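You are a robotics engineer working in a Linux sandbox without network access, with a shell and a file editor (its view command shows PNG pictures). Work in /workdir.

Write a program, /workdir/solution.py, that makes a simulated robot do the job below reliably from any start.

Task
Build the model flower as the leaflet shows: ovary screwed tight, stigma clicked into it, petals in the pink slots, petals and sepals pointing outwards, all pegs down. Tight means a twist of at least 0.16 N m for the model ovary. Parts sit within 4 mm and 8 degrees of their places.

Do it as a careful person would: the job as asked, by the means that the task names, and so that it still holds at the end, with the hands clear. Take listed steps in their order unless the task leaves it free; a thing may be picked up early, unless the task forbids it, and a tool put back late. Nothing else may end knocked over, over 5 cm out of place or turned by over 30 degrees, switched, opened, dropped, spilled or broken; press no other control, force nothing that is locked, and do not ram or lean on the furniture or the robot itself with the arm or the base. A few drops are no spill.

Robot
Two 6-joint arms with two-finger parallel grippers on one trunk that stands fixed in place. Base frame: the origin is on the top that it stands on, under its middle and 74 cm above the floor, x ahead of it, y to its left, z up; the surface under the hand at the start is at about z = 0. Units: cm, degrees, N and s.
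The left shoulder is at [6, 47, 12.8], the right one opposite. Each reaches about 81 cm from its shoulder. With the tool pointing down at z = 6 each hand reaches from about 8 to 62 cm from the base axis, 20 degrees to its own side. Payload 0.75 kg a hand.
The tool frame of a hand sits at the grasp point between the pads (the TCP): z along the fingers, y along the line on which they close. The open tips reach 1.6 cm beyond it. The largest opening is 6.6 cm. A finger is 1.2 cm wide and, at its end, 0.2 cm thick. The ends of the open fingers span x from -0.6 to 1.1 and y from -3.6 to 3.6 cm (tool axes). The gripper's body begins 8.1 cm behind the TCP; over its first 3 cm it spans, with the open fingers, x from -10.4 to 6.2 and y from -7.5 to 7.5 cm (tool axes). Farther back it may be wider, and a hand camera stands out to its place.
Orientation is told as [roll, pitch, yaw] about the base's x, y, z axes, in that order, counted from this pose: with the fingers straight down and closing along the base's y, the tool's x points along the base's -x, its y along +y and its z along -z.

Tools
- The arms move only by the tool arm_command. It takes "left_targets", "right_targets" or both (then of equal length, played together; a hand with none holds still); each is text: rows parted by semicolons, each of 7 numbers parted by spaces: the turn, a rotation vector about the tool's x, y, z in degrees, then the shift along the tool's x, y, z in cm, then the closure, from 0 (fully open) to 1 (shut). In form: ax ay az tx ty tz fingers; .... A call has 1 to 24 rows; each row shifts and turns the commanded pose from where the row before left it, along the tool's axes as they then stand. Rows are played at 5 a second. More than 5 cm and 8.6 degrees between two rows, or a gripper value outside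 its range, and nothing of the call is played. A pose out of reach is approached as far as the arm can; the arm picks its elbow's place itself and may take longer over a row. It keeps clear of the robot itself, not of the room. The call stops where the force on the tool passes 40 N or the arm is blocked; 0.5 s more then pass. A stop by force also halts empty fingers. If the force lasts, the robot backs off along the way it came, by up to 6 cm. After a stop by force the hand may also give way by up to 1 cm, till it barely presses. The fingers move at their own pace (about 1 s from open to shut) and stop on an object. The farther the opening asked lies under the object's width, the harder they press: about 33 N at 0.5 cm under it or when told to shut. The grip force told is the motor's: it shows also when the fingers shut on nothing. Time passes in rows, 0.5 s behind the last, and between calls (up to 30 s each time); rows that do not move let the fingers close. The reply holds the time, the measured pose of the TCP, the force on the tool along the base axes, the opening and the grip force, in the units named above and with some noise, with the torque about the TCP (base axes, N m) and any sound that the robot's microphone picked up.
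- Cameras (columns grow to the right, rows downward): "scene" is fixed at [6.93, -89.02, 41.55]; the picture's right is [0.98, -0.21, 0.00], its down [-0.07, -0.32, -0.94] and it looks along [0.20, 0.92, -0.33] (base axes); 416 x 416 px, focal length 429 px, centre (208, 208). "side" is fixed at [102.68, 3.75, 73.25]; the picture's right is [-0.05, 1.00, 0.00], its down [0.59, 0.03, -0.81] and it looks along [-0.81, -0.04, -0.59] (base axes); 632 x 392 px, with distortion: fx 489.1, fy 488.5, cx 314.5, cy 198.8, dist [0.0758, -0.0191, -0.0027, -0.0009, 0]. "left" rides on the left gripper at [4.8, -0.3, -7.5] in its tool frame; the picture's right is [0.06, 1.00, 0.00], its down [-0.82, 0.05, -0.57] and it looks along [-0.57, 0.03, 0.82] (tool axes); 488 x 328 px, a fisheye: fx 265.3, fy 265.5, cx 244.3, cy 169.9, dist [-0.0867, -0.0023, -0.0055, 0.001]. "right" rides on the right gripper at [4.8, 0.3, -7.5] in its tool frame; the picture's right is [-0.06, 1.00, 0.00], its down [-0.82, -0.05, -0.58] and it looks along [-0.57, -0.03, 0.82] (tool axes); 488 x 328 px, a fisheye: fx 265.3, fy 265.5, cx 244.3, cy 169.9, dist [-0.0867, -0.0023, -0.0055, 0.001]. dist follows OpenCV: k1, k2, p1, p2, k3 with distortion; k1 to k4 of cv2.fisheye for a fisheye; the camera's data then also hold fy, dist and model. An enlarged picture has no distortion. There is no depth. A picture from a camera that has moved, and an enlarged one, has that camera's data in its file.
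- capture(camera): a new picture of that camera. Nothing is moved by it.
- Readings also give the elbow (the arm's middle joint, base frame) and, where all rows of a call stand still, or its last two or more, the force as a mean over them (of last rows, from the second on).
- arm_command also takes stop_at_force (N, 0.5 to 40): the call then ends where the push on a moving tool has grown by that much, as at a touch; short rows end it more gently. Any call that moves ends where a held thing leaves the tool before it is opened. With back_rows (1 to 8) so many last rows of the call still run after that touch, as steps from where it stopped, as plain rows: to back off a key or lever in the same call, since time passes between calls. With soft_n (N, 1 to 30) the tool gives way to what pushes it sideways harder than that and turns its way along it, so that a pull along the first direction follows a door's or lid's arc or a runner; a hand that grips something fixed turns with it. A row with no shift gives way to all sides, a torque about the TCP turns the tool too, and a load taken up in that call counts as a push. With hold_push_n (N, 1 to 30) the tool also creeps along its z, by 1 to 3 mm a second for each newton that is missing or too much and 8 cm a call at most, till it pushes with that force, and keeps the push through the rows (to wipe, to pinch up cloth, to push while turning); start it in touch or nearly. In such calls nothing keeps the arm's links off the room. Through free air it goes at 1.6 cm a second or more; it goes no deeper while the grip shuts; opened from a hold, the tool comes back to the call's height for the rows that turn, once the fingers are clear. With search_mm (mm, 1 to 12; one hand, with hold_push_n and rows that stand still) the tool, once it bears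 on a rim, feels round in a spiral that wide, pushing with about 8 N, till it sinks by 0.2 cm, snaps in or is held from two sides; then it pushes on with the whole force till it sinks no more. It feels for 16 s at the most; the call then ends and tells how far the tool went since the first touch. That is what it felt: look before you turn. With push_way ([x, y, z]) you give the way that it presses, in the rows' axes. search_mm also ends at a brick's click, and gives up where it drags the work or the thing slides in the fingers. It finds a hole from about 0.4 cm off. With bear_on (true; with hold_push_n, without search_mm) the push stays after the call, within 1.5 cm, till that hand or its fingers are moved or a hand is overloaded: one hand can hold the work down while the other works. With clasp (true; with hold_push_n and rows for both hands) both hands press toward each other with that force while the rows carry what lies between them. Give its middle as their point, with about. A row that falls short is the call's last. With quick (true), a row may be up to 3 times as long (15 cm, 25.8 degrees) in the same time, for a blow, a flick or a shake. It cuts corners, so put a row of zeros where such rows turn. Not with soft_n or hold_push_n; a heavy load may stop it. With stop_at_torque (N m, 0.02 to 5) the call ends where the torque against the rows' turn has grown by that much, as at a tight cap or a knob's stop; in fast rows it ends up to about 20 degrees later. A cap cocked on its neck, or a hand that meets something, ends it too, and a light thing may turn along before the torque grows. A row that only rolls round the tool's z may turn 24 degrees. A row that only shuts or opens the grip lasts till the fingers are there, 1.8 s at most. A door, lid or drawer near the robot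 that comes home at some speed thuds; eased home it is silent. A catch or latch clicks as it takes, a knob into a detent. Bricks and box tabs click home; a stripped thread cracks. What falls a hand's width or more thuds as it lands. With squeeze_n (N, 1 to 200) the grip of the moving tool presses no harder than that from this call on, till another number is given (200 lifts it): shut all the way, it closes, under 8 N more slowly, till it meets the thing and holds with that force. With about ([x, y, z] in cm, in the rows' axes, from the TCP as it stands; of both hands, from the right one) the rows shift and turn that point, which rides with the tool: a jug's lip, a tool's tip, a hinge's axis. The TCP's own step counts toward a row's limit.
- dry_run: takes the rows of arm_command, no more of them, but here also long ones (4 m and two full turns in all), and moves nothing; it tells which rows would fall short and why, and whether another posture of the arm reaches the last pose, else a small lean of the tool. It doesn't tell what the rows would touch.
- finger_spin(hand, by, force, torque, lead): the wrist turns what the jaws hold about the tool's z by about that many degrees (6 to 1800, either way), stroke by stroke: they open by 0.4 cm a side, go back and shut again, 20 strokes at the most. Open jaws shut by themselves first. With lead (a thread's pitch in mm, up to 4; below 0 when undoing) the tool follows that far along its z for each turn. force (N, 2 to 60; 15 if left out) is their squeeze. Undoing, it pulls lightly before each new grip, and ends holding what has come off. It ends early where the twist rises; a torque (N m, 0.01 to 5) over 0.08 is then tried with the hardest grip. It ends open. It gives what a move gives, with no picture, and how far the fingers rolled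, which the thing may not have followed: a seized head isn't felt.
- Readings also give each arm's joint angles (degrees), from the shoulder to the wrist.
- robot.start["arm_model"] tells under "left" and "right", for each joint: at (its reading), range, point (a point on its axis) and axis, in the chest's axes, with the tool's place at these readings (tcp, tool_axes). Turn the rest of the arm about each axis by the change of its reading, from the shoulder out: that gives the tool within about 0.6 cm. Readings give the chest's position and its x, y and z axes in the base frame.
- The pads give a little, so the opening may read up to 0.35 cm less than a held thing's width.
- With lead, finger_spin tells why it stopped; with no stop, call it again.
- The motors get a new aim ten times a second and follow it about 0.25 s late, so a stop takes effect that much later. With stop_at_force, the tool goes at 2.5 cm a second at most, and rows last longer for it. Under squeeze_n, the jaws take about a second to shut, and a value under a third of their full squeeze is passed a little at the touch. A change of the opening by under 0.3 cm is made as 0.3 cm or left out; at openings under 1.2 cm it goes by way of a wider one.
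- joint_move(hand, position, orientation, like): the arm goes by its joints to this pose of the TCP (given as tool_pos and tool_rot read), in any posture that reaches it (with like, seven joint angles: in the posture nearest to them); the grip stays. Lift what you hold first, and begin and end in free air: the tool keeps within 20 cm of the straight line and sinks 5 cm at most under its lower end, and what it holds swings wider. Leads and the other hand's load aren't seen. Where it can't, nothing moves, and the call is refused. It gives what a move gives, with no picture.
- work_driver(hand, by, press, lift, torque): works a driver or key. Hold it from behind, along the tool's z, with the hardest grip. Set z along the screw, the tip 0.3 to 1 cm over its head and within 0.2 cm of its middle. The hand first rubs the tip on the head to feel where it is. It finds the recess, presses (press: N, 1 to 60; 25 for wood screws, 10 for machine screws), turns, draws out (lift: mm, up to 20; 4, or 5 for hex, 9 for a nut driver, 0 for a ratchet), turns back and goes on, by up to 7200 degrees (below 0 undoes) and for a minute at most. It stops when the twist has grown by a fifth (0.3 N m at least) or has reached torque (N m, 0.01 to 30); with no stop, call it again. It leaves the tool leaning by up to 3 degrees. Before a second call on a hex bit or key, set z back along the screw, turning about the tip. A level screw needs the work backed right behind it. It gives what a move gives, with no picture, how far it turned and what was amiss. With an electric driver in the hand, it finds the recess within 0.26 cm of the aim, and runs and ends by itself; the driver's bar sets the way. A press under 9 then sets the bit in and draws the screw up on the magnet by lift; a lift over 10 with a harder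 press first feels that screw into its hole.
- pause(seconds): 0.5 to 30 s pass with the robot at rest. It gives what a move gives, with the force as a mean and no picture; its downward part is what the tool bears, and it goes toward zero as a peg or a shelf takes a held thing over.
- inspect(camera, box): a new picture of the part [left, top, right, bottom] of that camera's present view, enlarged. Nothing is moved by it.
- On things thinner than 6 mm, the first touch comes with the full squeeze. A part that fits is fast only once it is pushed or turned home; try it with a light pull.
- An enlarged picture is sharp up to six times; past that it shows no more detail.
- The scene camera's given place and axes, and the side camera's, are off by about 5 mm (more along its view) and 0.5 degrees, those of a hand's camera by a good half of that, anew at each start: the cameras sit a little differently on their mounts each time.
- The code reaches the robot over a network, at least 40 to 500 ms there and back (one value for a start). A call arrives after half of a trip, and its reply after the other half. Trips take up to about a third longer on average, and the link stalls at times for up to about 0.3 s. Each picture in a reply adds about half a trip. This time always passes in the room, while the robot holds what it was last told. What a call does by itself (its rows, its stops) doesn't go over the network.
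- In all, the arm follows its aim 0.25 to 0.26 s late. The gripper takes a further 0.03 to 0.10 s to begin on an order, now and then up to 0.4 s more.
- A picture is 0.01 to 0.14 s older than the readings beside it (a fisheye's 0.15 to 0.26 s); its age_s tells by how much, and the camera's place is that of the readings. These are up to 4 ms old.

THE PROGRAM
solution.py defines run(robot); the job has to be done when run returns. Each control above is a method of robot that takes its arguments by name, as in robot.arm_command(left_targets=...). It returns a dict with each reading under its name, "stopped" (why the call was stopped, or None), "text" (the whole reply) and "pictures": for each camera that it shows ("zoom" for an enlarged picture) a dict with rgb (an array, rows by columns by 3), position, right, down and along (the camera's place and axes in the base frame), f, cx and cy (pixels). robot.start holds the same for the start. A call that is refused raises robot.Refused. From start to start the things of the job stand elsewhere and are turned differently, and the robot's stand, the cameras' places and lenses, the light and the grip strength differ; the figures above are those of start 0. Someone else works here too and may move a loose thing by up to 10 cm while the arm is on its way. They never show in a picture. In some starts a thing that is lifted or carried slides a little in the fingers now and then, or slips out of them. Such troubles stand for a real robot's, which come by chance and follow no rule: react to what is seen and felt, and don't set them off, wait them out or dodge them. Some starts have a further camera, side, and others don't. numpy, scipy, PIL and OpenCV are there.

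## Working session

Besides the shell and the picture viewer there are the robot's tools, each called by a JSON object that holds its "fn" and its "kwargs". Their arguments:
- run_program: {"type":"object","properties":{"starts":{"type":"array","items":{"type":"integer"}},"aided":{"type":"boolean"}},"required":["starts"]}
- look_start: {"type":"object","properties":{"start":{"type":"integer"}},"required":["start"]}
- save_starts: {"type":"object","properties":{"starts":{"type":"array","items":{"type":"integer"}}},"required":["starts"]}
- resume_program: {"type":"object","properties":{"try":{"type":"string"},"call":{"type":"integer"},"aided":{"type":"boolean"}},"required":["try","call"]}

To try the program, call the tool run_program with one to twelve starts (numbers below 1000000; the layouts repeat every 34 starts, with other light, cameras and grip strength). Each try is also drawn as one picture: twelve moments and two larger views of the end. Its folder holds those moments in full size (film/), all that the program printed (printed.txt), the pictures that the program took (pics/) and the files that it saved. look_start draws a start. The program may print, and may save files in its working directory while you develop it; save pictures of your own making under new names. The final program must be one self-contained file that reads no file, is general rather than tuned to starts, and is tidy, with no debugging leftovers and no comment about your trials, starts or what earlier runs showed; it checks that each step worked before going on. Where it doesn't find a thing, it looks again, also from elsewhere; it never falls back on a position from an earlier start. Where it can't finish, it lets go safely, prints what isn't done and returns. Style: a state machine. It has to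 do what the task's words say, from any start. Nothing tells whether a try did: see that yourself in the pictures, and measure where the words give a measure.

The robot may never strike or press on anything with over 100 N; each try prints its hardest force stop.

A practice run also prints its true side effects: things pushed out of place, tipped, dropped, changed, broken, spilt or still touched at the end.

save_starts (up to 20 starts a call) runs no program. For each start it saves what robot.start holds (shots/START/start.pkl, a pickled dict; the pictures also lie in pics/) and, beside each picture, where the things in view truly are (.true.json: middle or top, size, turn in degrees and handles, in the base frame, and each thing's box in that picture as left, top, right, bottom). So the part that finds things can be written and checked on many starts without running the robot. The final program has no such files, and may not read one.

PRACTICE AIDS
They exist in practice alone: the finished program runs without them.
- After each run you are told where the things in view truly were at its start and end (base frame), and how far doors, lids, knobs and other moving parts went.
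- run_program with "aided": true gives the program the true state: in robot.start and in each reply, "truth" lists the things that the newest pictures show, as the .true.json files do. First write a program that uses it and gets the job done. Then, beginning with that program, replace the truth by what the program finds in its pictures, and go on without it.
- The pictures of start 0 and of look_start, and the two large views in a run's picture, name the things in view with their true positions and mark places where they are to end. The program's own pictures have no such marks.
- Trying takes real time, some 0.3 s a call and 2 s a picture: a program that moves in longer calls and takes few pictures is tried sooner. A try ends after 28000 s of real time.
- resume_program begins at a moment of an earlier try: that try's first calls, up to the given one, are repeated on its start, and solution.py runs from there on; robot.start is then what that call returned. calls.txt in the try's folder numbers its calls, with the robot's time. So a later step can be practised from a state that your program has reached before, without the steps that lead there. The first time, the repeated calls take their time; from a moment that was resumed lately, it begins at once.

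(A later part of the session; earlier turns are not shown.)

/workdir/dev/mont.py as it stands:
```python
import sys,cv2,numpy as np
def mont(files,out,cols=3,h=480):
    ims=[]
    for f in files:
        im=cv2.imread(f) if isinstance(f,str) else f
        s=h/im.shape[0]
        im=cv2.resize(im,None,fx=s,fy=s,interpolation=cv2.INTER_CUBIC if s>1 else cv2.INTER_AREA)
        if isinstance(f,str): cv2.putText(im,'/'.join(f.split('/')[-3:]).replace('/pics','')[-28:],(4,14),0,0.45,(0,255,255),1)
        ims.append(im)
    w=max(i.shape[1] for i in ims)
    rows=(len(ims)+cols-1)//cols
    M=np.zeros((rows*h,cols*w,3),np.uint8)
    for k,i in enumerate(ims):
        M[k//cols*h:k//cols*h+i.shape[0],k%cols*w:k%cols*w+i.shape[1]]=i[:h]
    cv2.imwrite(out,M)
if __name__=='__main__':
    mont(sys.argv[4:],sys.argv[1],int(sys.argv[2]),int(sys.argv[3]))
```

```bash
cd /workdir; head -75 runs/005_start1/printed.txt | cut -c1-260; ls runs/005_start1/pics; cd runs/005_start1/pics; python3 /workdir/dev/mont.py /workdir/view/a.png 3 420 $(ls 00[1-9]*.png)
```

```text
/workdir/runs/005_start1 ['.link', 'solution.py', 'printed.txt', 'pics'] True 2
['Refused', 'start']
{'name': 'flower model stand', 'centre': [34.4, 0.9, 6.3], 'size': [15.0, 15.0, 12.5], 'yaw': -15.0, 'tilt': 0, 'foot_top_z': [0.0, 12.5]}
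right [ 25. -30.  26.] [0, 0, 0] -> [24.94, -29.73, 26.02] [0.3, -0.1, -0.1] [2.0, 2.3, 2.1] [42.2, -19.3, 0.0, 103.8, 0.2, 95.3, 42.3] 2.0 None [] 5.0s
t: 2.0
left_tool_pos: [28.26, 6.37, 28.64]
left_tool_rot: [1.0, 0.6, -0.4]
left_wrist_force: [2.0, -3.1, 1.9]
left_torque: [0.06, 0.01, -0.02]
left_gripper_width: 6.61
left_finger_force: 0.1
left_joint angles: [61.3, 27.8, 0.0, 38.6, 0.0, 114.8, 60.8]
left_elbow: [15.31, 30.1, 36.59]
right_tool_pos: [24.94, -29.73, 26.02]
right_tool_rot: [0.3, -0.1, -0.1]
right_wrist_force: [2.0, 2.3, 2.1]
right_torque: [-0.05, 0.0, -0.06]
right_gripper_width: 6.61
right_finger_force: 0.1
right_joint angles: [42.2, -19.3, 0.0, 103.8, 0.2, 95.3, 42.3]
right_elbow: [2.81, -49.89, 43.11]
right joints allow a turn about the tool's z of: [130.0, -210.0]
chest position: [0.01, 0.03, 12.81]
chest axes: [[1.0, 0.0, 0.0], [0.0, 1.0, 0.0], [0.0, 0.0, 1.0]]
left [34.4  0.9 22. ] [0, 0, 0] -> [32.58, 2.39, 23.81] [0.2, 0.3, 0.0] [-1.5, 2.9, -1.8] [59.1, 46.2, 0.0, 14.8, 0.2, 119.3, 59.2] 3.5 None [] 3.8s
cap 1.6s ['stopped', 'text', 'taken', 'truth', 'pictures']
taken
t: 5.3
left_tool_pos: [32.61, 2.38, 23.71]
left_tool_rot: [0.3, 0.3, 0.0]
left_wrist_force: [-1.8, 3.1, -0.7]
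left_mean force: [-1.69, 2.17, -0.6]
left_torque: [-0.02, -0.03, 0.07]
left_gripper_width: 6.61
left_finger_force: 0.1
left_joint angles: [59.1, 46.8, 0.0, 14.0, 0.2, 119.7, 59.2]
left_elbow: [19.31, 24.67, 28.99]
right_tool_pos: [24.92, -29.83, 25.94]
right_tool_rot: [0.3, -0.1, -0.1]
right_wrist_force: [0.8, 2.6, 1.6]
right_mean force: [1.91, 2.55, 2.08]
right_torque: [-0.06, 0.07, -0.06]
right_gripper_width: 6.61
right_finger_force: 0.0
right_joint angles: [42.1, -19.5, 0.0, 104.1, 0.2, 95.2, 42.2]
right_elbow: [2.69, -49.89, 43.11]
chest position: [0.01, 0.03, 12.81]
chest axes: [[1.0, 0.0, 0.0], [0.0, 1.0, 0.0], [0.0, 0.0, 1.0]]
cap 1.9s ['stopped', 'text', 'taken', 'truth', 'pictures']
left [34.5  0.9 22. ] [0, 0, 0] -> [32.61, 2.39, 23.69] [0.3, 0.4, 0.0] [-1.6, 3.0, 0.1] [59.1, 46.8, 0.0, 13.9, 0.2, 119.8, 59.2] 6.3 None [] 2.1s
left [34.6  0.9 22. ] [0, 0, 0] -> [32.64, 2.4, 23.68] [0.3, 0.4, 0.0] [-1.1, 1.9, -0.6] [59.1, 46.9, 0.0, 13.8, 0.2, 119.8, 59.1] 7.2 None [] 2.2s
left [34.7  0.9 22. ] [0, 0, 0] -> [32.66, 2.39, 23.66] [0.3, 0.4, 0.0] [-1.7, 2.1, 0.6] [59.1, 47.0, 0.0, 13.6, 0.2, 119.9, 59.1] 8.0 None [] 1.9s
left [34.8  0.9 22. ] [0, 0, 0] -> [32.82, 2.44, 23.68] [0.2, 0.3, 0.0] [-1.8, 2.1, -0.5] [58.9, 47.2, 0.0, 13.2, 0.2, 120.0, 58.9] 8.8 None [] 1.9s
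left [34.9  0.9 22. ] [0, 0, 0] -> [32.85, 2.44, 23.65] [0.2, 0.3, -0.1] [-1.1, 0.2, -0.7] [58.9, 47.4, 0.0, 12.9, 0.2, 120.1, 58.9] 9.6 None [] 2.0s
left [34.8  0.9 22. ] [0, 0, 0] -> [32.87, 2.51, 23.66] [0.3, 0.4, -0.1] [-1.3, 0.8, 0.0] [58.8, 47.5, 0.0, 12.7, 0.2, 120.4, 58.8] 10.5 None [] 2.0s
left [34.7  0.9 22. ] [0, 0, 0] -> [32.9, 2.52, 23.74] [0.2, 0.3, -0.1] [-0.1, 0.2, 0.8] [58.8, 47.5, 0.0, 12.5, 0.2, 120.4, 58.8] 11.3 None [] 2.5s
left [34.6  0.9 22. ] [0, 0, 0] -> [32.89, 2.53, 23.72] [0.3, 0.3, -0.1] [0.3, 1.7, 0.5] [58.8, 47.6, 0.0, 12.4, 0.2, 120.5, 58.8] 12.1 None [] 2.0s
left [34.5  0.9 22. ] [0, 0, 0] -> [32.87, 2.56, 23.78] [0.3, 0.3, -0.1] [-0.5, 0.9, 0.5] [58.8, 47.5, 0.0, 12.3, 0.2, 120.6, 58.8] 12.9 None [] 2.0s
left [34.4  0.9 22. ] [0, 0, 0] -> [32.87, 2.56, 23.78] [0.3, 0.3, -0.1] [-0.1, 0.4, 0.2] [58.8, 47.5, 0.0, 12.3, 0.2, 120.6, 58.8] 13.8 None [] 2.0s
left [34.3  0.9 22. ] [0, 0, 0] -> [32.87, 2.55, 23.78] [0.3, 0.3, -0.1] [-0.3, 0.7, -0.1] [58.8, 47.7, 0.0, 12.0, 0.2, 120.8, 58.8] 14.6 None [] 2.1s
left [34.2  0.9 22. ] [0, 0, 0] -> [32.87, 2.51, 23.7] [0.3, 0.3, -0.1] [0.0, -0.3, 0.8] [58.8, 47.9, 0.0, 11.7, 0.2, 120.8, 58.8] 15.4 None [] 2.1s
left [34.1  0.9 22. ] [0, 0, 0] -> [32.96, 2.37, 22.96] [0.8, 0.7, 0.0] [2.5, -3.4, 0.3] [58.8, 46.7, 0.0, 15.7, 0.2, 118.6, 58.8] 16.7 None [] 3.4s
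left [34.4  0.9 22.1] [0, 0, 0] -> [32.95, 2.38, 22.76] [1.0, 0.8, 0.0] [0.9, -3.2, -0.4] [58.8, 46.5, 0.0, 16.6, 0.2, 118.3, 58.8] 17.6 None [] 2.4s
left [34.4  0.9 22.2] [0, 0, 0] -> [32.95, 2.38, 22.78] [1.0, 0.8, 0.0] [1.2, -2.8, -0.9] [58.8, 46.4, 0.0, 16.6, 0.2, 118.3, 58.8] 18.4 None [] 2.0s
left [34.4  0.9 22.3] [0, 0, 0] -> [32.84, 2.5, 23.12] [0.9, 0.8, -0.1] [1.3, -1.3, 0.5] [58.8, 46.4, 0.0, 15.9, 0.2, 118.9, 58.8] 19.2 None [] 2.0s
left [34.4  0.9 22.4] [0, 0, 0] -> [32.83, 2.5, 23.13] [0.9, 0.8, -0.1] [1.5, -1.7, 0.2] [58.8, 46.4, 0.0, 15.9, 0.2, 118.9, 58.8] 20.0 None [] 1.8s
left [34.4  0.9 22.5] [0, 0, 0] -> [32.84, 2.5, 23.0] [1.0, 0.8, -0.1] [3.4, -5.3, 1.3] [58.8, 45.6, 0.0, 17.9, 0.2, 117.9, 58.8] 20.9 None [] 1.9s
left [34.4  0.9 22.4] [0, 0, 0] -> [32.83, 2.53, 23.0] [1.1, 0.9, -0.1] [0.3, -0.9, -1.0] [58.8, 45.5, 0.0, 18.0, 0.2, 117.9, 58.8] 21.7 None [] 1.8s
left [34.4  0.9 22.3] [0, 0, 0] -> [32.78, 2.6, 23.56] [0.6, 0.6, -0.1] [-1.2, 3.3, -0.5] [58.8, 45.6, 0.0, 16.6, 0.3, 118.7, 58.8] 22.5 None [] 1.8s
left [34.4  0.9 22.2] [0, 0, 0] -> [32.89, 2.45, 23.21] [0.6, 0.6, -0.1] [2.5, -4.2, 1.2] [58.8, 45.5, 0.0, 17.5, 0.3, 117.8, 58.8] 23.4 None [] 2.2s
left [34.4  0.9 22.1] [0, 0, 0] -> [32.92, 2.42, 22.88] [0.8, 0.7, -0.1] [2.6, -5.7, 2.6] [58.8, 45.4, 0.0, 18.5, 0.3, 117.3, 58.8] 24.2 None [] 2.0s
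left [34.4  0.9 22. ] [0, 0, 0] -> [32.88, 2.44, 23.02] [0.8, 0.7, -0.1] [-1.8, 3.3, -1.6] [58.8, 45.5, 0.0, 17.8, 0.3, 117.7, 58.8] 25.0 None [] 1.7s
left [34.4  0.9 21.9] [0, 0, 0] -> [32.93, 2.36, 22.87] [0.7, 0.7, -0.1] [2.5, -4.5, 1.1] [58.8, 45.4, 0.0, 18.5, 0.3, 117.1, 58.8] 25.8 None [] 1.7s
left [34.4  0.9 21.8] [0, 0, 0] -> [32.91, 2.34, 22.37] [1.0, 0.8, -0.1] [4.4, -8.1, 1.6] [58.8, 44.2, 0.0, 21.8, 0.3, 115.3, 58.8] 26.8 None [] 1.9s
left [34.4  0.9 21.7] [0, 0, 0] -> [32.94, 2.34, 22.26] [1.0, 0.8, -0.1] [4.8, -8.1, 2.4] [58.8, 43.9, 0.0, 22.6, 0.3, 114.8, 58.8] 27.6 None [] 1.6s
000_left.json
000_left.png
000_right.json
000_right.png
000_scene.json
000_scene.png
000_side.json
000_side.png
003_left.json
003_left.png
006_left.json
006_left.png
039_left.json
039_left.png
043_left.json
043_left.png
046_left.json
046_left.png
047_zoom.json
047_zoom.png
```

View /workdir/view/a.png

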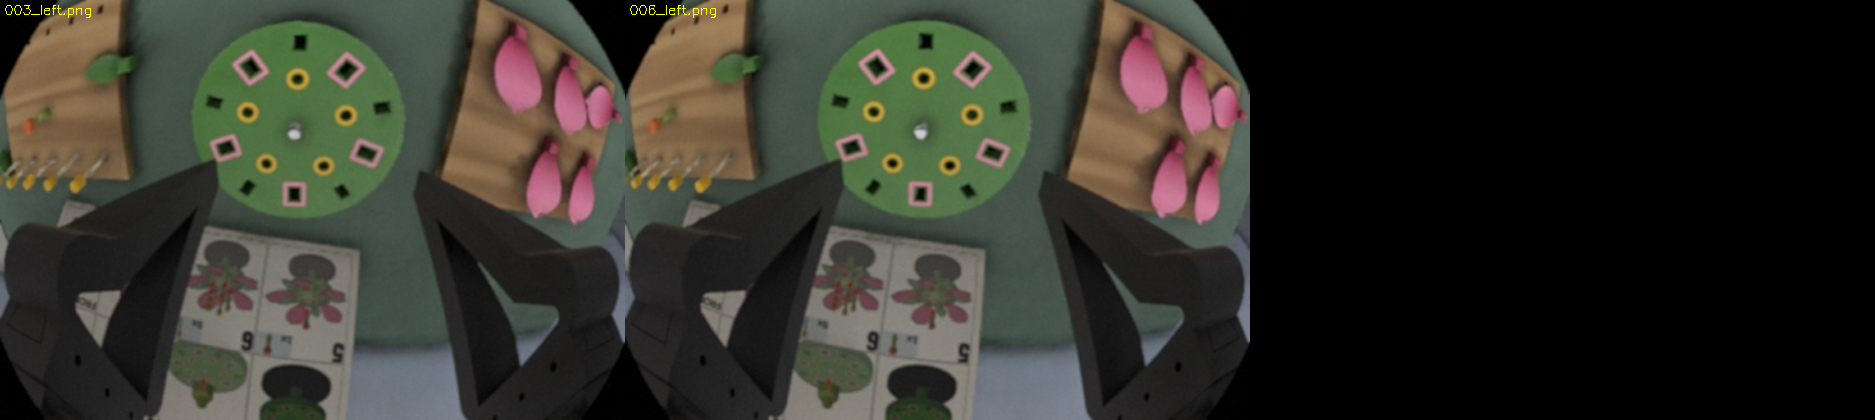

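```bash
cd /workdir; python3 - <<'E'
import re,numpy as np,pickle
L=open('dev/summ.txt').read().split('== ')[1:]
for b in L:
    s=b.split()[0]
    m=re.search(r'stand \[(.*?), (.*?),',b); x,y=float(m[1]),float(m[2])
    odd=[]
    for l in b.split('\n'):
        m=re.search(r'(sepal|petal) \[(.*?), (.*?), (.*?)\] \[.*?\] (\S+) (\d+)',l)
        if m and int(m[6])>22: odd.append(f'{m[1]}({m[2]},{m[3]},{m[4]}) t{m[6]}')
    d=pickle.load(open(f'shots/{s}/start.pkl','rb'))
    print(s,(x,y),'L %.0f R %.0f'%(np.hypot(x-6,y-47),np.hypot(x-6,y+47)),d['arm_model']['left']['point'][1],d['arm_model']['right']['point'][1],d['chest position'],np.round(d['pictures']['scene']['position']),d['pictures']['left']['f'],d['pictures']['left']['rgb'].shape[1],odd)
for s in (0,1,2):
    d=pickle.load(open(f'shots/{s}/start.pkl','rb'))
    print({k:v for k,v in d['pictures']['left'].items() if k in('f','cx','cy','dist')})
E
cd runs/005_start1/pics; python3 /workdir/dev/mont.py /workdir/view/a.png 2 480 039_left.png 043_left.png 046_left.png 047_zoom.png
```

```text
0 (39.6, -4.7) L 62 R 54 [6.0, 47.0, 0.0] [6.0, -47.0, 0.0] [0.01, 0.0, 12.82] [  7. -89.  42.] 265.3 488 []
1 (34.4, 0.9) L 54 R 56 [6.0, 47.0, 0.0] [6.0, -47.0, 0.0] [0.01, 0.03, 12.81] [  1. 123.  65.] 265.3 488 ['sepal(42.2,-47.6,1.5) t90']
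2 (28.3, 1.1) L 51 R 53 [6.0, 47.0, 0.0] [6.0, -47.0, 0.0] [0.01, 0.01, 12.8] [ 95. -53.  56.] 265.3 488 ['sepal(45.7,-41.2,1.5) t90']
3 (30.3, 5.7) L 48 R 58 [6.0, 47.0, 0.0] [6.0, -47.0, 0.0] [-0.01, -0.0, 12.81] [-55.  70.  54.] 265.3 488 ['sepal(28.6,-14.0,2.0) t28', 'sepal(36.1,-41.6,1.5) t90']
4 (32.1, -1.8) L 55 R 52 [6.0, 47.0, 0.0] [6.0, -47.0, 0.0] [0.01, -0.0, 12.78] [  92. -147.   72.] 265.3 488 []
5 (29.7, 0.1) L 53 R 53 [6.0, 47.0, 0.0] [6.0, -47.0, 0.0] [0.01, -0.0, 12.8] [ 83. 102.  68.] 265.3 488 []
6 (27.7, -2.2) L 54 R 50 [6.0, 47.0, 0.0] [6.0, -47.0, 0.0] [0.01, -0.02, 12.8] [  83. -112.   60.] 265.3 488 ['sepal(23.8,-16.5,1.5) t90', 'sepal(36.7,-47.9,1.2) t168']
7 (27.5, -2.7) L 54 R 49 [6.0, 47.0, 0.0] [6.0, -47.0, 0.0] [0.01, 0.02, 12.78] [-40.  61.  57.] 265.3 488 []
8 (33.8, -2.3) L 57 R 53 [6.0, 47.0, 0.0] [6.0, -47.0, 0.0] [0.01, 0.0, 12.79] [  9. -88.  50.] 265.3 488 []
9 (35.4, -2.7) L 58 R 53 [6.0, 47.0, 0.0] [6.0, -47.0, 0.0] [0.01, -0.02, 12.8] [-13. 118.  63.] 265.3 488 []
10 (27.4, 0.6) L 51 R 52 [6.0, 47.0, 0.0] [6.0, -47.0, 0.0] [-0.0, -0.0, 12.82] [ 63. -83.  55.] 265.3 488 []
11 (29.1, 2.2) L 50 R 54 [6.0, 47.0, 0.0] [6.0, -47.0, 0.0] [-0.0, 0.01, 12.82] [96. 34. 59.] 265.3 488 []
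12 (28.0, -0.7) L 53 R 51 [6.0, 47.0, 0.0] [6.0, -47.0, 0.0] [0.01, 0.02, 12.81] [ 56. -85.  45.] 265.3 488 ['petal(36.8,41.9,0.5) t34']
13 (28.1, 1.9) L 50 R 54 [6.0, 47.0, 0.0] [6.0, -47.0, 0.0] [0.01, -0.0, 12.78] [-12. 131.  56.] 265.3 488 []
14 (34.6, 0.1) L 55 R 55 [6.0, 47.0, 0.0] [6.0, -47.0, 0.0] [0.01, 0.01, 12.8] [ 34. -90.  49.] 265.3 488 []
15 (27.6, -3.3) L 55 R 49 [6.0, 47.0, 0.0] [6.0, -47.0, 0.0] [0.01, 0.01, 12.81] [ 53. -88.  35.] 265.3 488 []
16 (28.2, 6.7) L 46 R 58 [6.0, 47.0, 0.0] [6.0, -47.0, 0.0] [-0.01, 0.0, 12.81] [-18. 129.  49.] 265.3 488 []
17 (32.2, 0.7) L 53 R 54 [6.0, 47.0, 0.0] [6.0, -47.0, 0.0] [-0.0, -0.01, 12.79] [13. 94. 42.] 265.3 488 []
18 (34.2, -1.6) L 56 R 53 [6.0, 47.0, 0.0] [6.0, -47.0, 0.0] [0.02, -0.0, 12.79] [ 88. -54.  54.] 265.3 488 ['petal(21.7,39.3,0.5) t36']
19 (33.0, 0.8) L 54 R 55 [6.0, 47.0, 0.0] [6.0, -47.0, 0.0] [-0.01, 0.02, 12.79] [ 19. 101.  47.] 265.3 488 []
20 (34.5, -1.0) L 56 R 54 [6.0, 47.0, 0.0] [6.0, -47.0, 0.0] [-0.01, 0.0, 12.81] [-45.  68.  52.] 265.3 488 ['sepal(35.5,-18.4,2.0) t29']
21 (23.5, -0.5) L 51 R 50 [6.0, 47.0, 0.0] [6.0, -47.0, 0.0] [-0.02, -0.0, 12.81] [ 14. -92.  44.] 265.3 488 ['sepal(22.8,-44.0,2.0) t24']
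22 (28.3, 4.2) L 48 R 56 [6.0, 47.0, 0.0] [6.0, -47.0, 0.0] [0.0, 0.0, 12.79] [19. 95. 53.] 265.3 488 []
23 (35.8, -3.2) L 58 R 53 [6.0, 47.0, 0.0] [6.0, -47.0, 0.0] [-0.01, -0.01, 12.8] [-46.  63.  52.] 265.3 488 []
24 (26.9, 1.5) L 50 R 53 [6.0, 47.0, 0.0] [6.0, -47.0, 0.0] [-0.02, 0.01, 12.8] [-42. -52.  56.] 265.3 488 ['petal(19.9,42.0,0.5) t33']
25 (33.4, 4.9) L 50 R 59 [6.0, 47.0, 0.0] [6.0, -47.0, 0.0] [-0.0, 0.01, 12.8] [  5. -84.  50.] 265.3 488 []
26 (25.4, 1.9) L 49 R 53 [6.0, 47.0, 0.0] [6.0, -47.0, 0.0] [0.01, -0.01, 12.82] [-12. 131.  57.] 265.3 488 ['sepal(21.4,-39.3,1.5) t90']
27 (36.3, -1.4) L 57 R 55 [6.0, 47.0, 0.0] [6.0, -47.0, 0.0] [0.01, 0.02, 12.79] [ 27. -97.  45.] 265.3 488 ['petal(45.3,40.9,0.5) t35']
28 (30.3, 0.2) L 53 R 53 [6.0, 47.0, 0.0] [6.0, -47.0, 0.0] [0.0, 0.01, 12.8] [ 54. -86.  57.] 265.3 488 ['sepal(32.5,-14.4,1.2) t168']
29 (31.8, -2.9) L 56 R 51 [6.0, 47.0, 0.0] [6.0, -47.0, 0.0] [-0.01, -0.0, 12.79] [96. 51. 54.] 265.3 488 []
30 (30.0, 0.2) L 53 R 53 [6.0, 47.0, 0.0] [6.0, -47.0, 0.0] [-0.01, 0.0, 12.8] [ 4. 89. 47.] 265.3 488 []
31 (32.3, -1.9) L 56 R 52 [6.0, 47.0, 0.0] [6.0, -47.0, 0.0] [0.0, -0.02, 12.79] [ 56. -84.  49.] 265.3 488 []
32 (34.6, -7.4) L 61 R 49 [6.0, 47.0, 0.0] [6.0, -47.0, 0.0] [-0.01, -0.0, 12.8] [-46.  63.  44.] 265.3 488 []
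33 (33.8, 6.9) L 49 R 61 [6.0, 47.0, 0.0] [6.0, -47.0, 0.0] [-0.02, -0.01, 12.8] [ 67. -71.  52.] 265.3 488 ['petal(23.9,48.2,0.5) t36']
{'f': 265.3, 'cx': 244.3, 'cy': 169.9, 'dist': array([-0.0867, -0.0023, -0.0055,  0.001 ])}
{'f': 265.3, 'cx': 244.3, 'cy': 169.9, 'dist': array([-0.0867, -0.0023, -0.0055,  0.001 ])}
{'f': 265.3, 'cx': 244.3, 'cy': 169.9, 'dist': array([-0.0867, -0.0023, -0.0055,  0.001 ])}
```

View /workdir/view/a.png

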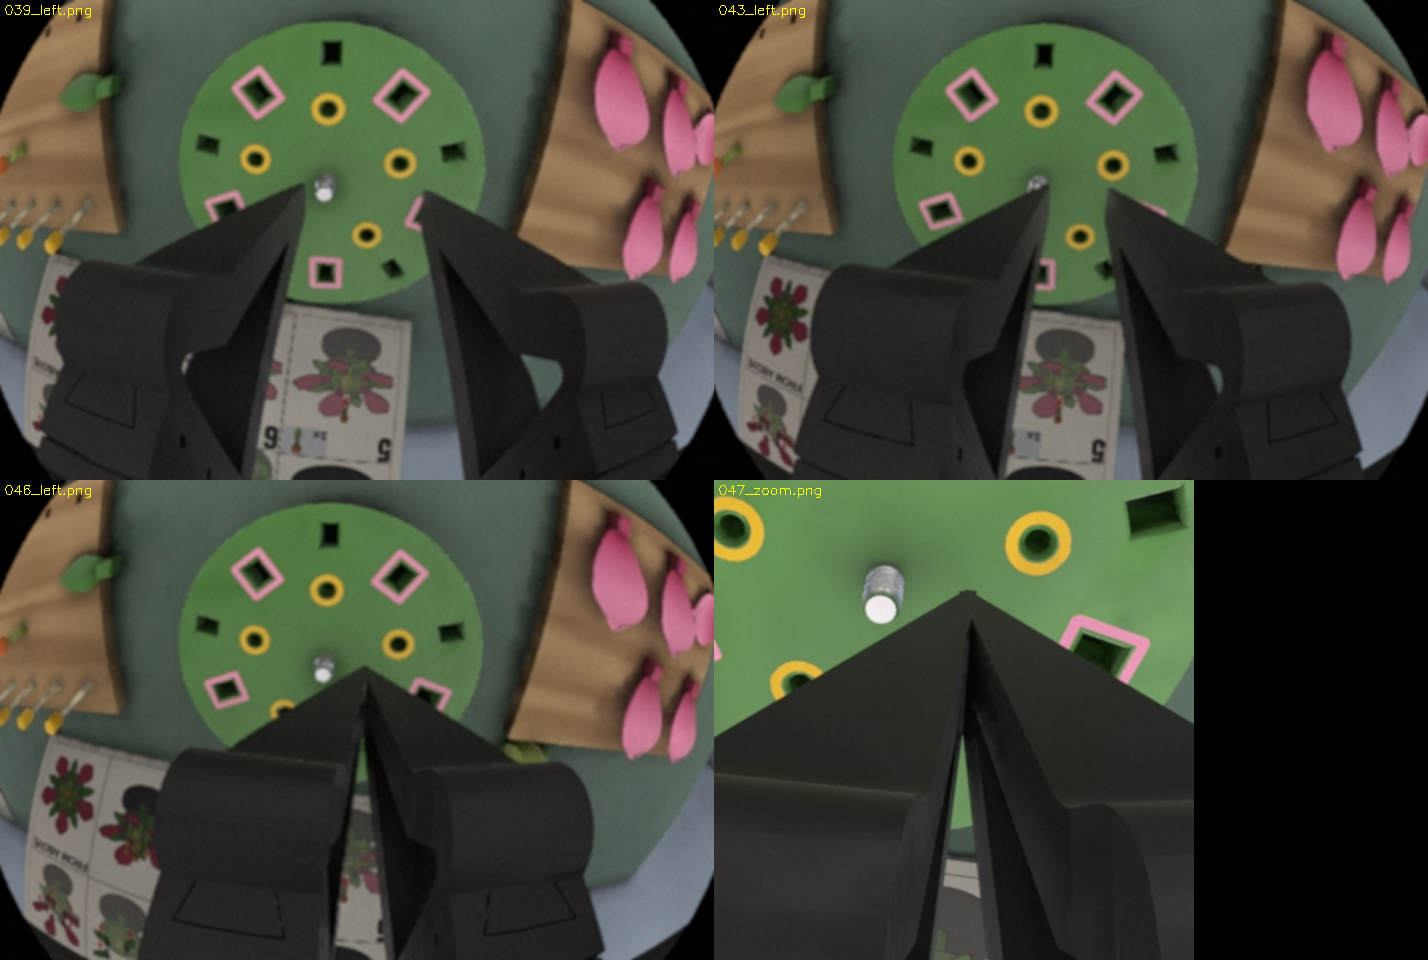

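```bash
cd /workdir; mkdir -p src; cat > src/a_geom.py <<'E'
import itertools
import math

import cv2
import numpy as np
from scipy.spatial.transform import Rotation

HANDS = ("left", "right")
EX, EY, EZ = np.eye(3)


# ---------------------------------------------------------------- geometry

def unit(v):
    v = np.asarray(v, float)
    return v / (np.linalg.norm(v, axis=-1, keepdims=True) + 1e-12)


def rot(vec):
    """Rotation matrix of a rotation vector in degrees."""
    return cv2.Rodrigues(np.radians(np.asarray(vec, float)))[0]


def rotvec(R):
    return Rotation.from_matrix(R).as_rotvec(degrees=True)


def pose(R=np.eye(3), p=(0, 0, 0)):
    T = np.eye(4)
    T[:3, :3], T[:3, 3] = R, p
    return T


def shift(p):
    return pose(p=p)


def turn(vec):
    return pose(rot(vec))


def inv(T):
    return pose(T[:3, :3].T, -T[:3, :3].T @ T[:3, 3])


def apply(T, pts):
    return np.asarray(pts, float) @ T[:3, :3].T + T[:3, 3]


def twist(v):
    """Pose of six numbers: a shift in cm, then a rotation vector in degrees."""
    return pose(rot(v[3:6]), v[:3])


def untwist(T):
    return np.concatenate([T[:3, 3], rotvec(T[:3, :3])])


def gap(A, B):
    """Distance and angle between two poses."""
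    cos = (np.trace(A[:3, :3].T @ B[:3, :3]) - 1) / 2
    return np.linalg.norm(A[:3, 3] - B[:3, 3]), math.degrees(math.acos(min(1, max(-1, cos))))


def blend(A, B, t):
    return pose(A[:3, :3] @ rot(t * rotvec(A[:3, :3].T @ B[:3, :3])), (1 - t) * A[:3, 3] + t * B[:3, 3])


def angle_between(a, b):
    return math.degrees(math.acos(min(1, max(-1, float(unit(a) @ unit(b))))))


def frame(z, x, p=(0, 0, 0)):
    """Pose with this z axis and with its x axis as near to x as can be."""
    z = unit(z)
    x = unit(np.asarray(x, float) - z * (z @ x))
    return pose(np.column_stack([x, np.cross(z, x), z]), p)


def heading(deg):
    return np.array([math.cos(math.radians(deg)), math.sin(math.radians(deg)), 0.0])


def azimuth(v):
    return math.degrees(math.atan2(v[1], v[0]))


def wrap(deg, period=360):
    return (deg + period / 2) % period - period / 2


def rot_y(deg):
    c, s = math.cos(math.radians(deg)), math.sin(math.radians(deg))
    return np.array([[c, 0, s], [0, 1, 0], [-s, 0, c]])


def rot_z(deg):
    c, s = math.cos(math.radians(deg)), math.sin(math.radians(deg))
    return np.array([[c, -s, 0], [s, c, 0], [0, 0, 1]])


# ---------------------------------------------------------------- kinematics

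class Chain:
    """Closed-form kinematics of one arm; joints: waist, shoulder, elbow, roll, pitch, spin."""

    def __init__(self, hand, start):
        model = start["arm_model"][hand]
        points = np.array(model["point"]) + start["chest position"]
        self.sign = 1 if hand == "right" else -1
        self.shoulder = points[1]
        self.upper = np.linalg.norm(points[3] - points[1])
        self.fore = np.linalg.norm(points[5] - points[3])
        self.tool = np.linalg.norm(np.array(model["tcp"]) - model["point"][5])
        self.kink = math.degrees(math.acos((points[3] - points[1])[2] / self.upper)) - abs(model["at"][1])
        rise = (points[3] - points[1]) @ rot_z(self.sign * model["at"][0])
        self.kink = math.degrees(math.atan2(rise[0], rise[2])) - model["at"][1]
        self.limits = np.delete(np.array(model["range"]), 2, axis=0)

    def links(self, q):
        """Elbow, wrist and the tool's pose."""
        waist = rot_z(self.sign * q[0])
        elbow = self.shoulder + self.upper * (waist @ rot_y(q[1] + self.kink))[:, 2]
        fore = waist @ rot_y(q[1] + q[2])
        wrist = elbow + self.fore * fore[:, 2]
        R = fore @ rot_z(self.sign * q[3]) @ rot_y(q[4]) @ rot_z(self.sign * q[5])
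        return elbow, wrist, pose(R, wrist + self.tool * R[:, 2])

    def forward(self, q):
        return self.links(q)[2]

    def inverse(self, T):
        """Joint angles with the elbow up, or None where the arm is too short."""
        d = T[:3, 3] - self.tool * T[:3, 2] - self.shoulder
        length = np.linalg.norm(d)
        cos = (length ** 2 - self.upper ** 2 - self.fore ** 2) / (2 * self.upper * self.fore)
        if abs(cos) >= 1:
            return None
        bend = math.acos(cos)
        lean = math.acos(d[2] / length) - math.atan2(self.fore * math.sin(bend), self.upper + self.fore * cos)
        waist, shoulder, elbow = azimuth(d), math.degrees(lean) - self.kink, math.degrees(bend) + self.kink
        W = (rot_z(waist) @ rot_y(shoulder + elbow)).T @ T[:3, :3]
        pitch = math.degrees(math.acos(min(1, max(-1, W[2, 2]))))
        roll = math.degrees(math.atan2(W[1, 2], W[0, 2]))
        spin = math.degrees(math.atan2(W[2, 1], -W[2, 0]))
        return np.array([self.sign * waist, shoulder, elbow, self.sign * roll, pitch, self.sign * spin])
E
sed -i '/self.kink = math.degrees(math.acos/d' src/a_geom.py
cat > dev/explib.py <<'E'

import pickle, time
DOWN=np.diag([-1.,1,-1])
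def rd(o,h): return pose(Rotation.from_euler('xyz',o[h+'_tool_rot'],degrees=True).as_matrix()@DOWN,o[h+'_tool_pos'])
def campose(p): 
    U,_,V=np.linalg.svd(np.column_stack([p['right'],p['down'],p['along']])); return pose(U@V,p['position'])
class X:
    def __init__(s,robot,start=None):
        s.r=robot; st=start or robot.start; s.st=st
        s.ch={h:Chain(h,st) for h in HANDS}
        s.cmd={h:rd(robot.start,h) for h in HANDS}
        s.g={h:0 for h in HANDS}
        s.tc={}
        for h in HANDS:
            m=st['arm_model'][h]; U,_,V=np.linalg.svd(np.array(m['tool_axes']).T)
            s.tc[h]=inv(pose(U@V,np.array(m['tcp'])+st['chest position']))@campose(st['pictures'][h])
        s.log=[]; s.o=robot.start
    def rows(s,h,path,g,**kw):
        rows=[];c=s.cmd[h]
        for T in path:
            d=untwist(inv(c)@T); c=T
            rows.append(' '.join('%.4f'%v for v in [*d[3:],*d[:3],g]))
        t0=time.time()
        for k in range(0,len(rows),24):
            o=s.r.arm_command(**{h+'_targets':';'.join(rows[k:k+24])},**kw)
        s.cmd[h]=c; s.g[h]=g; s.o=o
        e=rd(o,h)
        print(h,np.round(c[:3,3],2),'err',np.round(e[:3,3]-c[:3,3],2),np.round(rotvec(e[:3,:3]@c[:3,:3].T),1),'F',o[h+'_wrist_force'],'w',o[h+'_gripper_width'],'t',o['t'],o['stopped'],'n',len(rows),'%.1fs'%(time.time()-t0))
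        s.log.append(('move',h,c,{k:v for k,v in o.items() if k!='pictures'}))
        return o
    def move(s,h,T,g=None,step=(4.5,8),still=0,**kw):
        g=s.g[h] if g is None else g
        d,a=gap(s.cmd[h],T); n=int(max(1,np.ceil(d/step[0]),np.ceil(a/step[1])))
        return s.rows(h,[blend(s.cmd[h],T,(i+1)/n) for i in range(n)]+[T]*still,g,**kw)
    def jmove(s,h,T,g=None,quick=True,still=1):
        g=s.g[h] if g is None else g
        ch=s.ch[h]; qa=ch.inverse(s.cmd[h]); qb=ch.inverse(T)
        lim=(9,18) if quick else (4.8,8.4)
        for n in range(1,200):
            P=[ch.forward(qa+(qb-qa)*i/n) for i in range(n+1)]
            G=np.array([gap(a,b) for a,b in zip(P,P[1:])])
            if (G.max(0)<lim).all(): break
        return s.rows(h,P[1:]+[T]*still,g,**({'quick':True} if quick else {}))
    def ok(s,h,T):
        q=s.ch[h].inverse(T)
        return q is not None and q[2]>28 and (q>s.ch[h].limits[:,0]+4).all() and (q<s.ch[h].limits[:,1]-4).all() and abs(q[3])<110 and q[4]>15
    def px(s,h,P,T=None):
        c=s.st['pictures'][h]; X=apply(inv((s.cmd[h] if T is None else T)@s.tc[h]),P).reshape(-1,1,3)
        K=np.array([[c['f'],0,c['cx']],[0,c['fy'],c['cy']],[0,0,1]])
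        return cv2.fisheye.projectPoints(X,np.zeros(3),np.zeros(3),K,np.array(c['dist']))[0].reshape(-1,2)
    def zoom(s,h,P,rad,tag=None):
        C=s.cmd[h]@s.tc[h]; u=s.px(h,np.array([P]))[0]; r=265*rad/np.linalg.norm(C[:3,3]-P)
        box=[int(max(0,u[0]-r)),int(max(0,u[1]-r)),int(min(488,u[0]+r)),int(min(328,u[1]+r))]
        return s.box(h,box,tag)
    def box(s,h,box,tag=None):
        o=s.r.inspect(camera=h,box=box); s.log.append(('pic',h,tag,box,o['pictures']['zoom'],s.o.get(h+'_gripper_width'))); return o['pictures']['zoom']
    def cap(s,h,tag=None):
        o=s.r.capture(camera=h); s.log.append(('pic',h,tag,None,o['pictures'][h],s.o.get(h+'_gripper_width'))); return o['pictures'][h]
    def save(s): pickle.dump((s.st,s.log),open('log.pkl','wb'))
    def view(s,h,P,dist,az,el,yaw):
        """camera at dist from P, seen from azimuth az, el from vertical; camera 'up' chosen by yaw"""
        d=-(heading(az)*math.sin(math.radians(el))+EZ*math.cos(math.radians(el)))
        C=frame(d,np.cross(heading(yaw),d),np.array(P)-d*dist)
        return C@turn([-8,0,0])@inv(s.tc[h])
E
cat > dev/e1.py <<'E'
def run(robot):
    x=X(robot); rng=np.random.default_rng(1)
    for h in HANDS: print(np.round(untwist(x.tc[h]),3), x.ch[h].inverse(x.cmd[h]), robot.start[h+'_joint angles'], x.ch[h].kink,x.ch[h].upper,x.ch[h].fore,x.ch[h].tool)
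    S=[t for t in robot.start['truth'] if 'stand' in t['name']][0]; P=np.array([*S['centre'][:2],11.])
    park={'left':pose(DOWN,[22,36,26]),'right':pose(DOWN,[22,-36,26])}
    x.jmove('left',park['left'])
    for h in ('right','left'):
        poses=[]
        while len(poses)<22:
            T=x.view(h,P,rng.uniform(17,28),rng.uniform(0,360),rng.uniform(0,45),rng.uniform(0,360))
            if x.ok(h,T) and T[2,3]>18 and T[2,2]<-0.6 and (T[:3,3]-14*T[:3,2])[0]<P[0]+3: poses.append(T)
        poses.sort(key=lambda T:x.ch[h].inverse(T)[5])
        for T in poses:
            x.jmove(h,T,still=2); x.zoom(h,P,8.5,'disc')
        T=pose(DOWN,P+[-3,0,6])
        x.jmove(h,T,still=2); x.zoom(h,P,8.5,'disc')
        if h=='right':
            for ax in (EX,EZ):
                for d in (.1,.2,.3,.4,.3,.2,.1,0): x.move(h,shift(ax*d)@T)
            for k in range(3):
                o=robot.pause(seconds=1); print(o[h+'_tool_pos'])
        for g in (0.4,0.75,1):
            x.move(h,T,g); x.move(h,T,g); x.box(h,[160,90,330,260],'fingers')
        x.jmove(h,park[h],0)
    x.save()
E
cat src/a_geom.py dev/explib.py dev/e1.py > solution.py
```

```text
(no output)
```

{"fn": "run_program", "kwargs": {"starts": [2,10], "aided": true}}

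```text
start 2: the program ran to its end; ended at 134 s after 132 calls; force stops 0; side effects: none; picture: runs/006_start2/film.png
truly, at the start (base frame, cm): flower model stand middle [28.3, 1.1, 6.3], turned -132.0 degrees; model petal middle [27.5, 37.1, 2.8], turned -90.0 degrees; model sepal middle [27.3, -18.6, 2.0], turned -92.0 degrees; model stamen middle [42.7, -19.2, 4.8], turned -92.0 degrees; model petal middle [27.5, 28.5, 2.8], turned -90.0 degrees; model sepal middle [27.2, -23.6, 2.0], turned -92.0 degrees; model stamen middle [42.6, -24.2, 4.8], turned -92.0 degrees; model petal middle [27.5, 19.9, 2.8], turned -90.0 degrees; model sepal middle [18.0, -28.6, 0.9], turned 179.0 degrees; model stamen middle [42.4, -29.2, 4.8], turned -92.0 degrees; model petal middle [38.5, 37.1, 2.8], turned -90.0 degrees; model sepal middle [26.8, -33.6, 2.0], turned -92.0 degrees; model stamen middle [42.2, -34.2, 4.8], turned -92.0 degrees; model petal middle [38.5, 28.5, 2.8], turned -90.0 degrees; model sepal middle [45.7, -41.2, 1.5], turned 88.0 degrees; model stamen middle [42.0, -39.2, 4.8], turned -92.0 degrees
truly, at the end (base frame, cm): flower model stand middle [28.3, 1.1, 6.3], turned -132.0 degrees; model petal middle [27.5, 37.1, 2.8], turned -90.0 degrees; model sepal middle [27.3, -18.6, 2.0], turned -92.0 degrees; model stamen middle [42.7, -19.2, 4.8], turned -92.0 degrees; model petal middle [27.5, 28.5, 2.8], turned -90.0 degrees; model sepal middle [27.2, -23.6, 2.0], turned -92.0 degrees; model stamen middle [42.6, -24.2, 4.8], turned -92.0 degrees; model petal middle [27.5, 19.9, 2.8], turned -90.0 degrees; model sepal middle [18.0, -28.6, 0.9], turned 179.0 degrees; model stamen middle [42.4, -29.2, 4.8], turned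 -92.0 degrees; model petal middle [38.5, 37.1, 2.8], turned -90.0 degrees; model sepal middle [26.8, -33.6, 2.0], turned -92.0 degrees; model stamen middle [42.2, -34.2, 4.8], turned -92.0 degrees; model petal middle [38.5, 28.5, 2.8], turned -90.0 degrees; model sepal middle [45.7, -41.2, 1.5], turned 88.0 degrees; model stamen middle [42.0, -39.2, 4.8], turned -92.0 degrees
9 t 94.0 None n 4 3.2s
left [28.75  1.28 24.67] err [-0.06 -0.09  0.5 ] [-0.3 -0.6 -0.3] F [0.8, -2.1, 2.5] w 6.59 t 95.8 None n 4 2.6s
left [31.55  5.01 23.88] err [ 0.23 -0.09 -0.66] [0.8 0.1 0.2] F [3.5, -7.2, 1.9] w 6.59 t 97.6 None n 4 3.4s
left [28.52  4.88 26.52] err [ 0.1  -0.39 -0.58] [ 0.8 -0.  -0.2] F [2.6, -6.3, 2.1] w 6.59 t 99.2 None n 3 2.9s
left [25.17  4.75 20.22] err [ 0.25 -0.05 -0.48] [ 0.9 -0.2  0.4] F [1.6, -4.5, 0.7] w 6.59 t 101.2 None n 5 3.7s
left [21.89  3.54 23.24] err [-0.07  0.25 -0.16] [ 0.5 -0.3 -0.3] F [-0.2, 5.3, -1.8] w 6.59 t 103.1 None n 4 2.7s
left [24.16  8.44 24.64] err [-0.22 -0.22 -0.27] [ 0.7 -0.5  0. ] F [-0.1, -4.1, 0.5] w 6.59 t 104.9 None n 4 3.6s
left [24.8   1.13 20.72] err [0.17 0.15 0.05] [ 0.3 -0.3 -0.1] F [-1.7, 7.4, -1.1] w 6.59 t 106.7 None n 4 3.4s
left [24.35  5.6  25.08] err [ 0.06 -0.22 -0.58] [ 0.9  0.1 -0.6] F [3.2, -6.4, 2.5] w 6.59 t 109.5 None n 9 4.5s
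left [22.76  7.44 22.33] err [ 0.2  -0.13 -0.35] [ 0.6 -0.1 -0.2] F [2.4, -5.0, 1.3] w 6.59 t 111.4 None n 3 3.1s
left [25.67  2.98 28.66] err [-0.07 -0.01  0.01] [ 0.1 -0.3 -0.1] F [-3.9, 6.6, -4.4] w 6.59 t 113.4 None n 5 4.0s
left [24.72  0.1  19.92] err [ 0.18 -0.04 -0.76] [ 0.9  0.1 -0.4] F [2.9, -6.1, 1.9] w 6.59 t 115.5 None n 5 4.0s
left [28.41  1.72 28.55] err [ 0.12  0.04 -1.07] [ 1.5  0.3 -0.5] F [-0.3, 0.0, -1.8] w 6.59 t 117.5 None n 5 4.3s
left [30.98  3.46 22.56] err [-0.02 -0.17 -0.63] [ 0.7  0.  -0.8] F [4.7, -4.7, 1.0] w 6.59 t 119.5 None n 5 4.0s
left [24.62  2.47 27.64] err [ 0.08 -0.12 -0.47] [ 0.7 -0.2  0. ] F [1.8, -3.9, 1.5] w 6.59 t 121.4 None n 4 3.7s
left [25.3  1.1 17. ] err [-0.2   0.02  0.05] [ 0.1 -0.3 -0.1] F [-2.0, 4.8, -2.0] w 6.59 t 124.0 None n 8 5.1s
left [25.3  1.1 17. ] err [-0.17 -0.01  0.01] [ 0.4 -0.2 -0.1] F [-2.6, 7.2, -1.5] w 4.0 t 125.7 None n 1 2.8s
left [25.3  1.1 17. ] err [-0.17 -0.02  0.01] [ 0.4 -0.2 -0.1] F [-3.5, 5.5, -1.6] w 4.0 t 126.6 None n 1 1.9s
left [25.3  1.1 17. ] err [-0.16 -0.01  0.03] [ 0.4 -0.2  0. ] F [-3.0, 6.5, -2.2] w 1.7 t 128.2 None n 1 2.7s
left [25.3  1.1 17. ] err [-0.15 -0.02  0.04] [ 0.4 -0.2  0. ] F [-3.5, 5.8, -2.3] w 1.7 t 129.1 None n 1 2.2s
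left [25.3  1.1 17. ] err [-0.1  -0.15  0.04] [ 0.1 -0.3  0. ] F [-0.9, 2.8, 0.2] w 0.0 t 130.6 None n 1 1.8s
left [25.3  1.1 17. ] err [-0.1  -0.14  0.03] [ 0.1 -0.3  0. ] F [-1.1, 2.1, -0.5] w 0.0 t 131.5 None n 1 1.4s
left [22. 36. 26.] err [ 0.01 -0.02 -0.05] [-0.7 -0.4 -0.1] F [1.4, -2.5, 2.4] w 6.59 t 133.7 None n 6 3.9s

start 10: the program ran to its end; ended at 114 s after 132 calls; force stops 0; side effects: none; picture: runs/006_start10/film.png
truly, at the start (base frame, cm): flower model stand middle [27.4, 0.6, 6.3], turned -65.0 degrees; model petal middle [29.9, 36.0, 2.8], turned -95.0 degrees; model sepal middle [29.9, -21.1, 2.0], turned -96.0 degrees; model stamen middle [45.2, -22.7, 4.8], turned -96.0 degrees; model petal middle [29.2, 27.4, 2.8], turned -95.0 degrees; model sepal middle [29.4, -26.1, 2.0], turned -96.0 degrees; model stamen middle [44.7, -27.6, 4.8], turned -96.0 degrees; model petal middle [28.5, 18.9, 2.8], turned -95.0 degrees; model sepal middle [18.6, -32.3, 0.9], turned -165.0 degrees; model stamen middle [44.2, -32.6, 4.8], turned -96.0 degrees; model petal middle [45.3, 38.9, 1.4], turned -172.0 degrees; model sepal middle [28.3, -36.0, 2.0], turned -96.0 degrees; model stamen middle [43.7, -37.6, 4.8], turned -96.0 degrees; model petal middle [40.2, 26.5, 2.8], turned -95.0 degrees; model sepal middle [27.8, -41.0, 2.0], turned -96.0 degrees; model stamen middle [43.2, -42.6, 4.8], turned -96.0 degrees
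truly, at the end (base frame, cm): flower model stand middle [21.6, -6.7, 6.3], turned -67.0 degrees; model petal middle [29.9, 36.0, 2.8], turned -95.0 degrees; model sepal middle [29.9, -21.1, 2.0], turned -96.0 degrees; model stamen middle [45.2, -22.7, 4.8], turned -96.0 degrees; model petal middle [29.2, 27.4, 2.8], turned -95.0 degrees; model sepal middle [29.4, -26.1, 2.0], turned -96.0 degrees; model stamen middle [44.7, -27.6, 4.8], turned -96.0 degrees; model petal middle [28.5, 18.9, 2.8], turned -95.0 degrees; model sepal middle [18.6, -32.3, 0.9], turned -165.0 degrees; model stamen middle [44.2, -32.6, 4.8], turned -96.0 degrees; model petal middle [45.3, 38.9, 1.4], turned -172.0 degrees; model sepal middle [28.3, -36.0, 2.0], turned -96.0 degrees; model stamen middle [43.7, -37.6, 4.8], turned -96.0 degrees; model petal middle [40.2, 26.5, 2.8], turned -95.0 degrees; model sepal middle [27.8, -41.0, 2.0], turned -96.0 degrees; model stamen middle [43.2, -42.6, 4.8], turned -96.0 degrees
F [-1.5, 7.6, -4.7] w 6.6 t 80.4 None n 4 3.1s
left [25.88  2.42 24.52] err [-0.27  0.02 -0.57] [ 1.2 -0.3 -0.6] F [1.0, -7.0, 1.7] w 6.6 t 81.9 None n 4 3.3s
left [30.37  4.39 23.89] err [-0.25  0.46  0.12] [ 0.3 -0.5 -0.3] F [-3.5, 6.7, -2.9] w 6.6 t 83.4 None n 4 3.2s
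left [27.35  4.25 26.46] err [ 0.05 -0.01 -0.57] [ 1.1  0.1 -0.4] F [0.2, -1.3, -1.6] w 6.6 t 84.7 None n 3 2.6s
left [24.03  4.28 20.03] err [ 0.25  0.3  -0.31] [ 0.6 -0.2  0.5] F [1.0, -5.8, 1.5] w 6.6 t 86.4 None n 5 2.6s
left [21.69 -0.34 23.19] err [-0.04  0.24 -0.08] [ 0.5 -0.9 -0.3] F [0.4, 6.9, -1.1] w 6.6 t 88.2 None n 5 3.7s
left [20.77  2.97 23.04] err [ 0.14  0.02 -0.76] [ 1.1 -0.4  0.4] F [0.1, -5.3, 0.1] w 6.6 t 89.5 None n 3 2.8s
left [23.02  7.78 24.55] err [ 0.04 -0.11 -0.2 ] [ 0.6 -0.5 -0.3] F [1.0, -4.8, 0.8] w 6.6 t 91.1 None n 4 2.8s
left [23.76  0.4  20.57] err [0.42 0.09 0.24] [ 0.2 -0.4 -0.1] F [-0.5, 8.3, -2.7] w 6.6 t 92.6 None n 4 2.4s
left [22.14  6.84 22.41] err [ 0.04 -0.2  -0.4 ] [ 0.5 -0.3 -0.7] F [1.9, -4.9, 1.5] w 6.6 t 95.3 None n 10 4.9s
left [25.06  2.54 28.6 ] err [-0.08  0.25  0.09] [ 0.3 -0.5 -0.2] F [-4.7, 7.0, -5.3] w 6.6 t 97.1 None n 5 3.3s
left [23.99 -0.15 19.93] err [-0.14  0.03 -0.84] [ 0.7 -0.1  0.1] F [3.1, -6.6, 2.0] w 6.6 t 98.8 None n 5 3.6s
left [26.33  0.4  20.97] err [-0.27 -0.19 -0.63] [ 0.8 -0.1 -0.6] F [2.1, -5.9, 1.2] w 6.6 t 100.5 None n 5 2.7s
left [29.89  3.18 22.47] err [-0.03 -0.19 -0.49] [ 0.6  0.  -0.7] F [3.4, -5.1, 1.4] w 6.6 t 102.2 None n 5 3.6s
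left [23.65  2.23 27.51] err [ 0.23 -0.25 -0.78] [0.8 0.  0.2] F [1.4, -2.1, 0.1] w 6.6 t 103.8 None n 4 3.0s
left [24.4  0.6 17. ] err [-0.17  0.06  0.19] [ 0.2 -0.4  0.2] F [-3.1, 6.9, -2.3] w 6.6 t 106.1 None n 8 4.6s
left [24.4  0.6 17. ] err [-0.15  0.03  0.19] [ 0.1 -0.3  0.2] F [-3.0, 5.6, -1.3] w 4.0 t 107.4 None n 1 1.8s
left [24.4  0.6 17. ] err [-0.14  0.02  0.2 ] [ 0.1 -0.3  0.2] F [-2.4, 4.7, -1.7] w 4.0 t 108.2 None n 1 1.3s
left [24.4  0.6 17. ] err [-0.06  0.03  0.19] [ 0.  -0.4  0.2] F [-1.1, 2.6, 0.2] w 1.7 t 109.5 None n 1 2.6s
left [24.4  0.6 17. ] err [-0.06  0.03  0.18] [ 0.  -0.4  0.2] F [-1.3, 2.6, -0.1] w 1.7 t 110.3 None n 1 1.7s
left [24.4  0.6 17. ] err [-0.07  0.08  0.1 ] [ 0.5 -0.3  0.2] F [-2.2, 6.3, -2.3] w 0.0 t 111.6 None n 1 2.7s
left [24.4  0.6 17. ] err [-0.06  0.08  0.11] [ 0.5 -0.3  0.2] F [-2.5, 6.2, -1.4] w 0.0 t 112.4 None n 1 1.8s
left [22. 36. 26.] err [ 0.1  -0.26  0.35] [-0.6 -0.4  0.1] F [1.7, -2.1, 2.3] w 6.6 t 114.3 None n 6 4.0s
```

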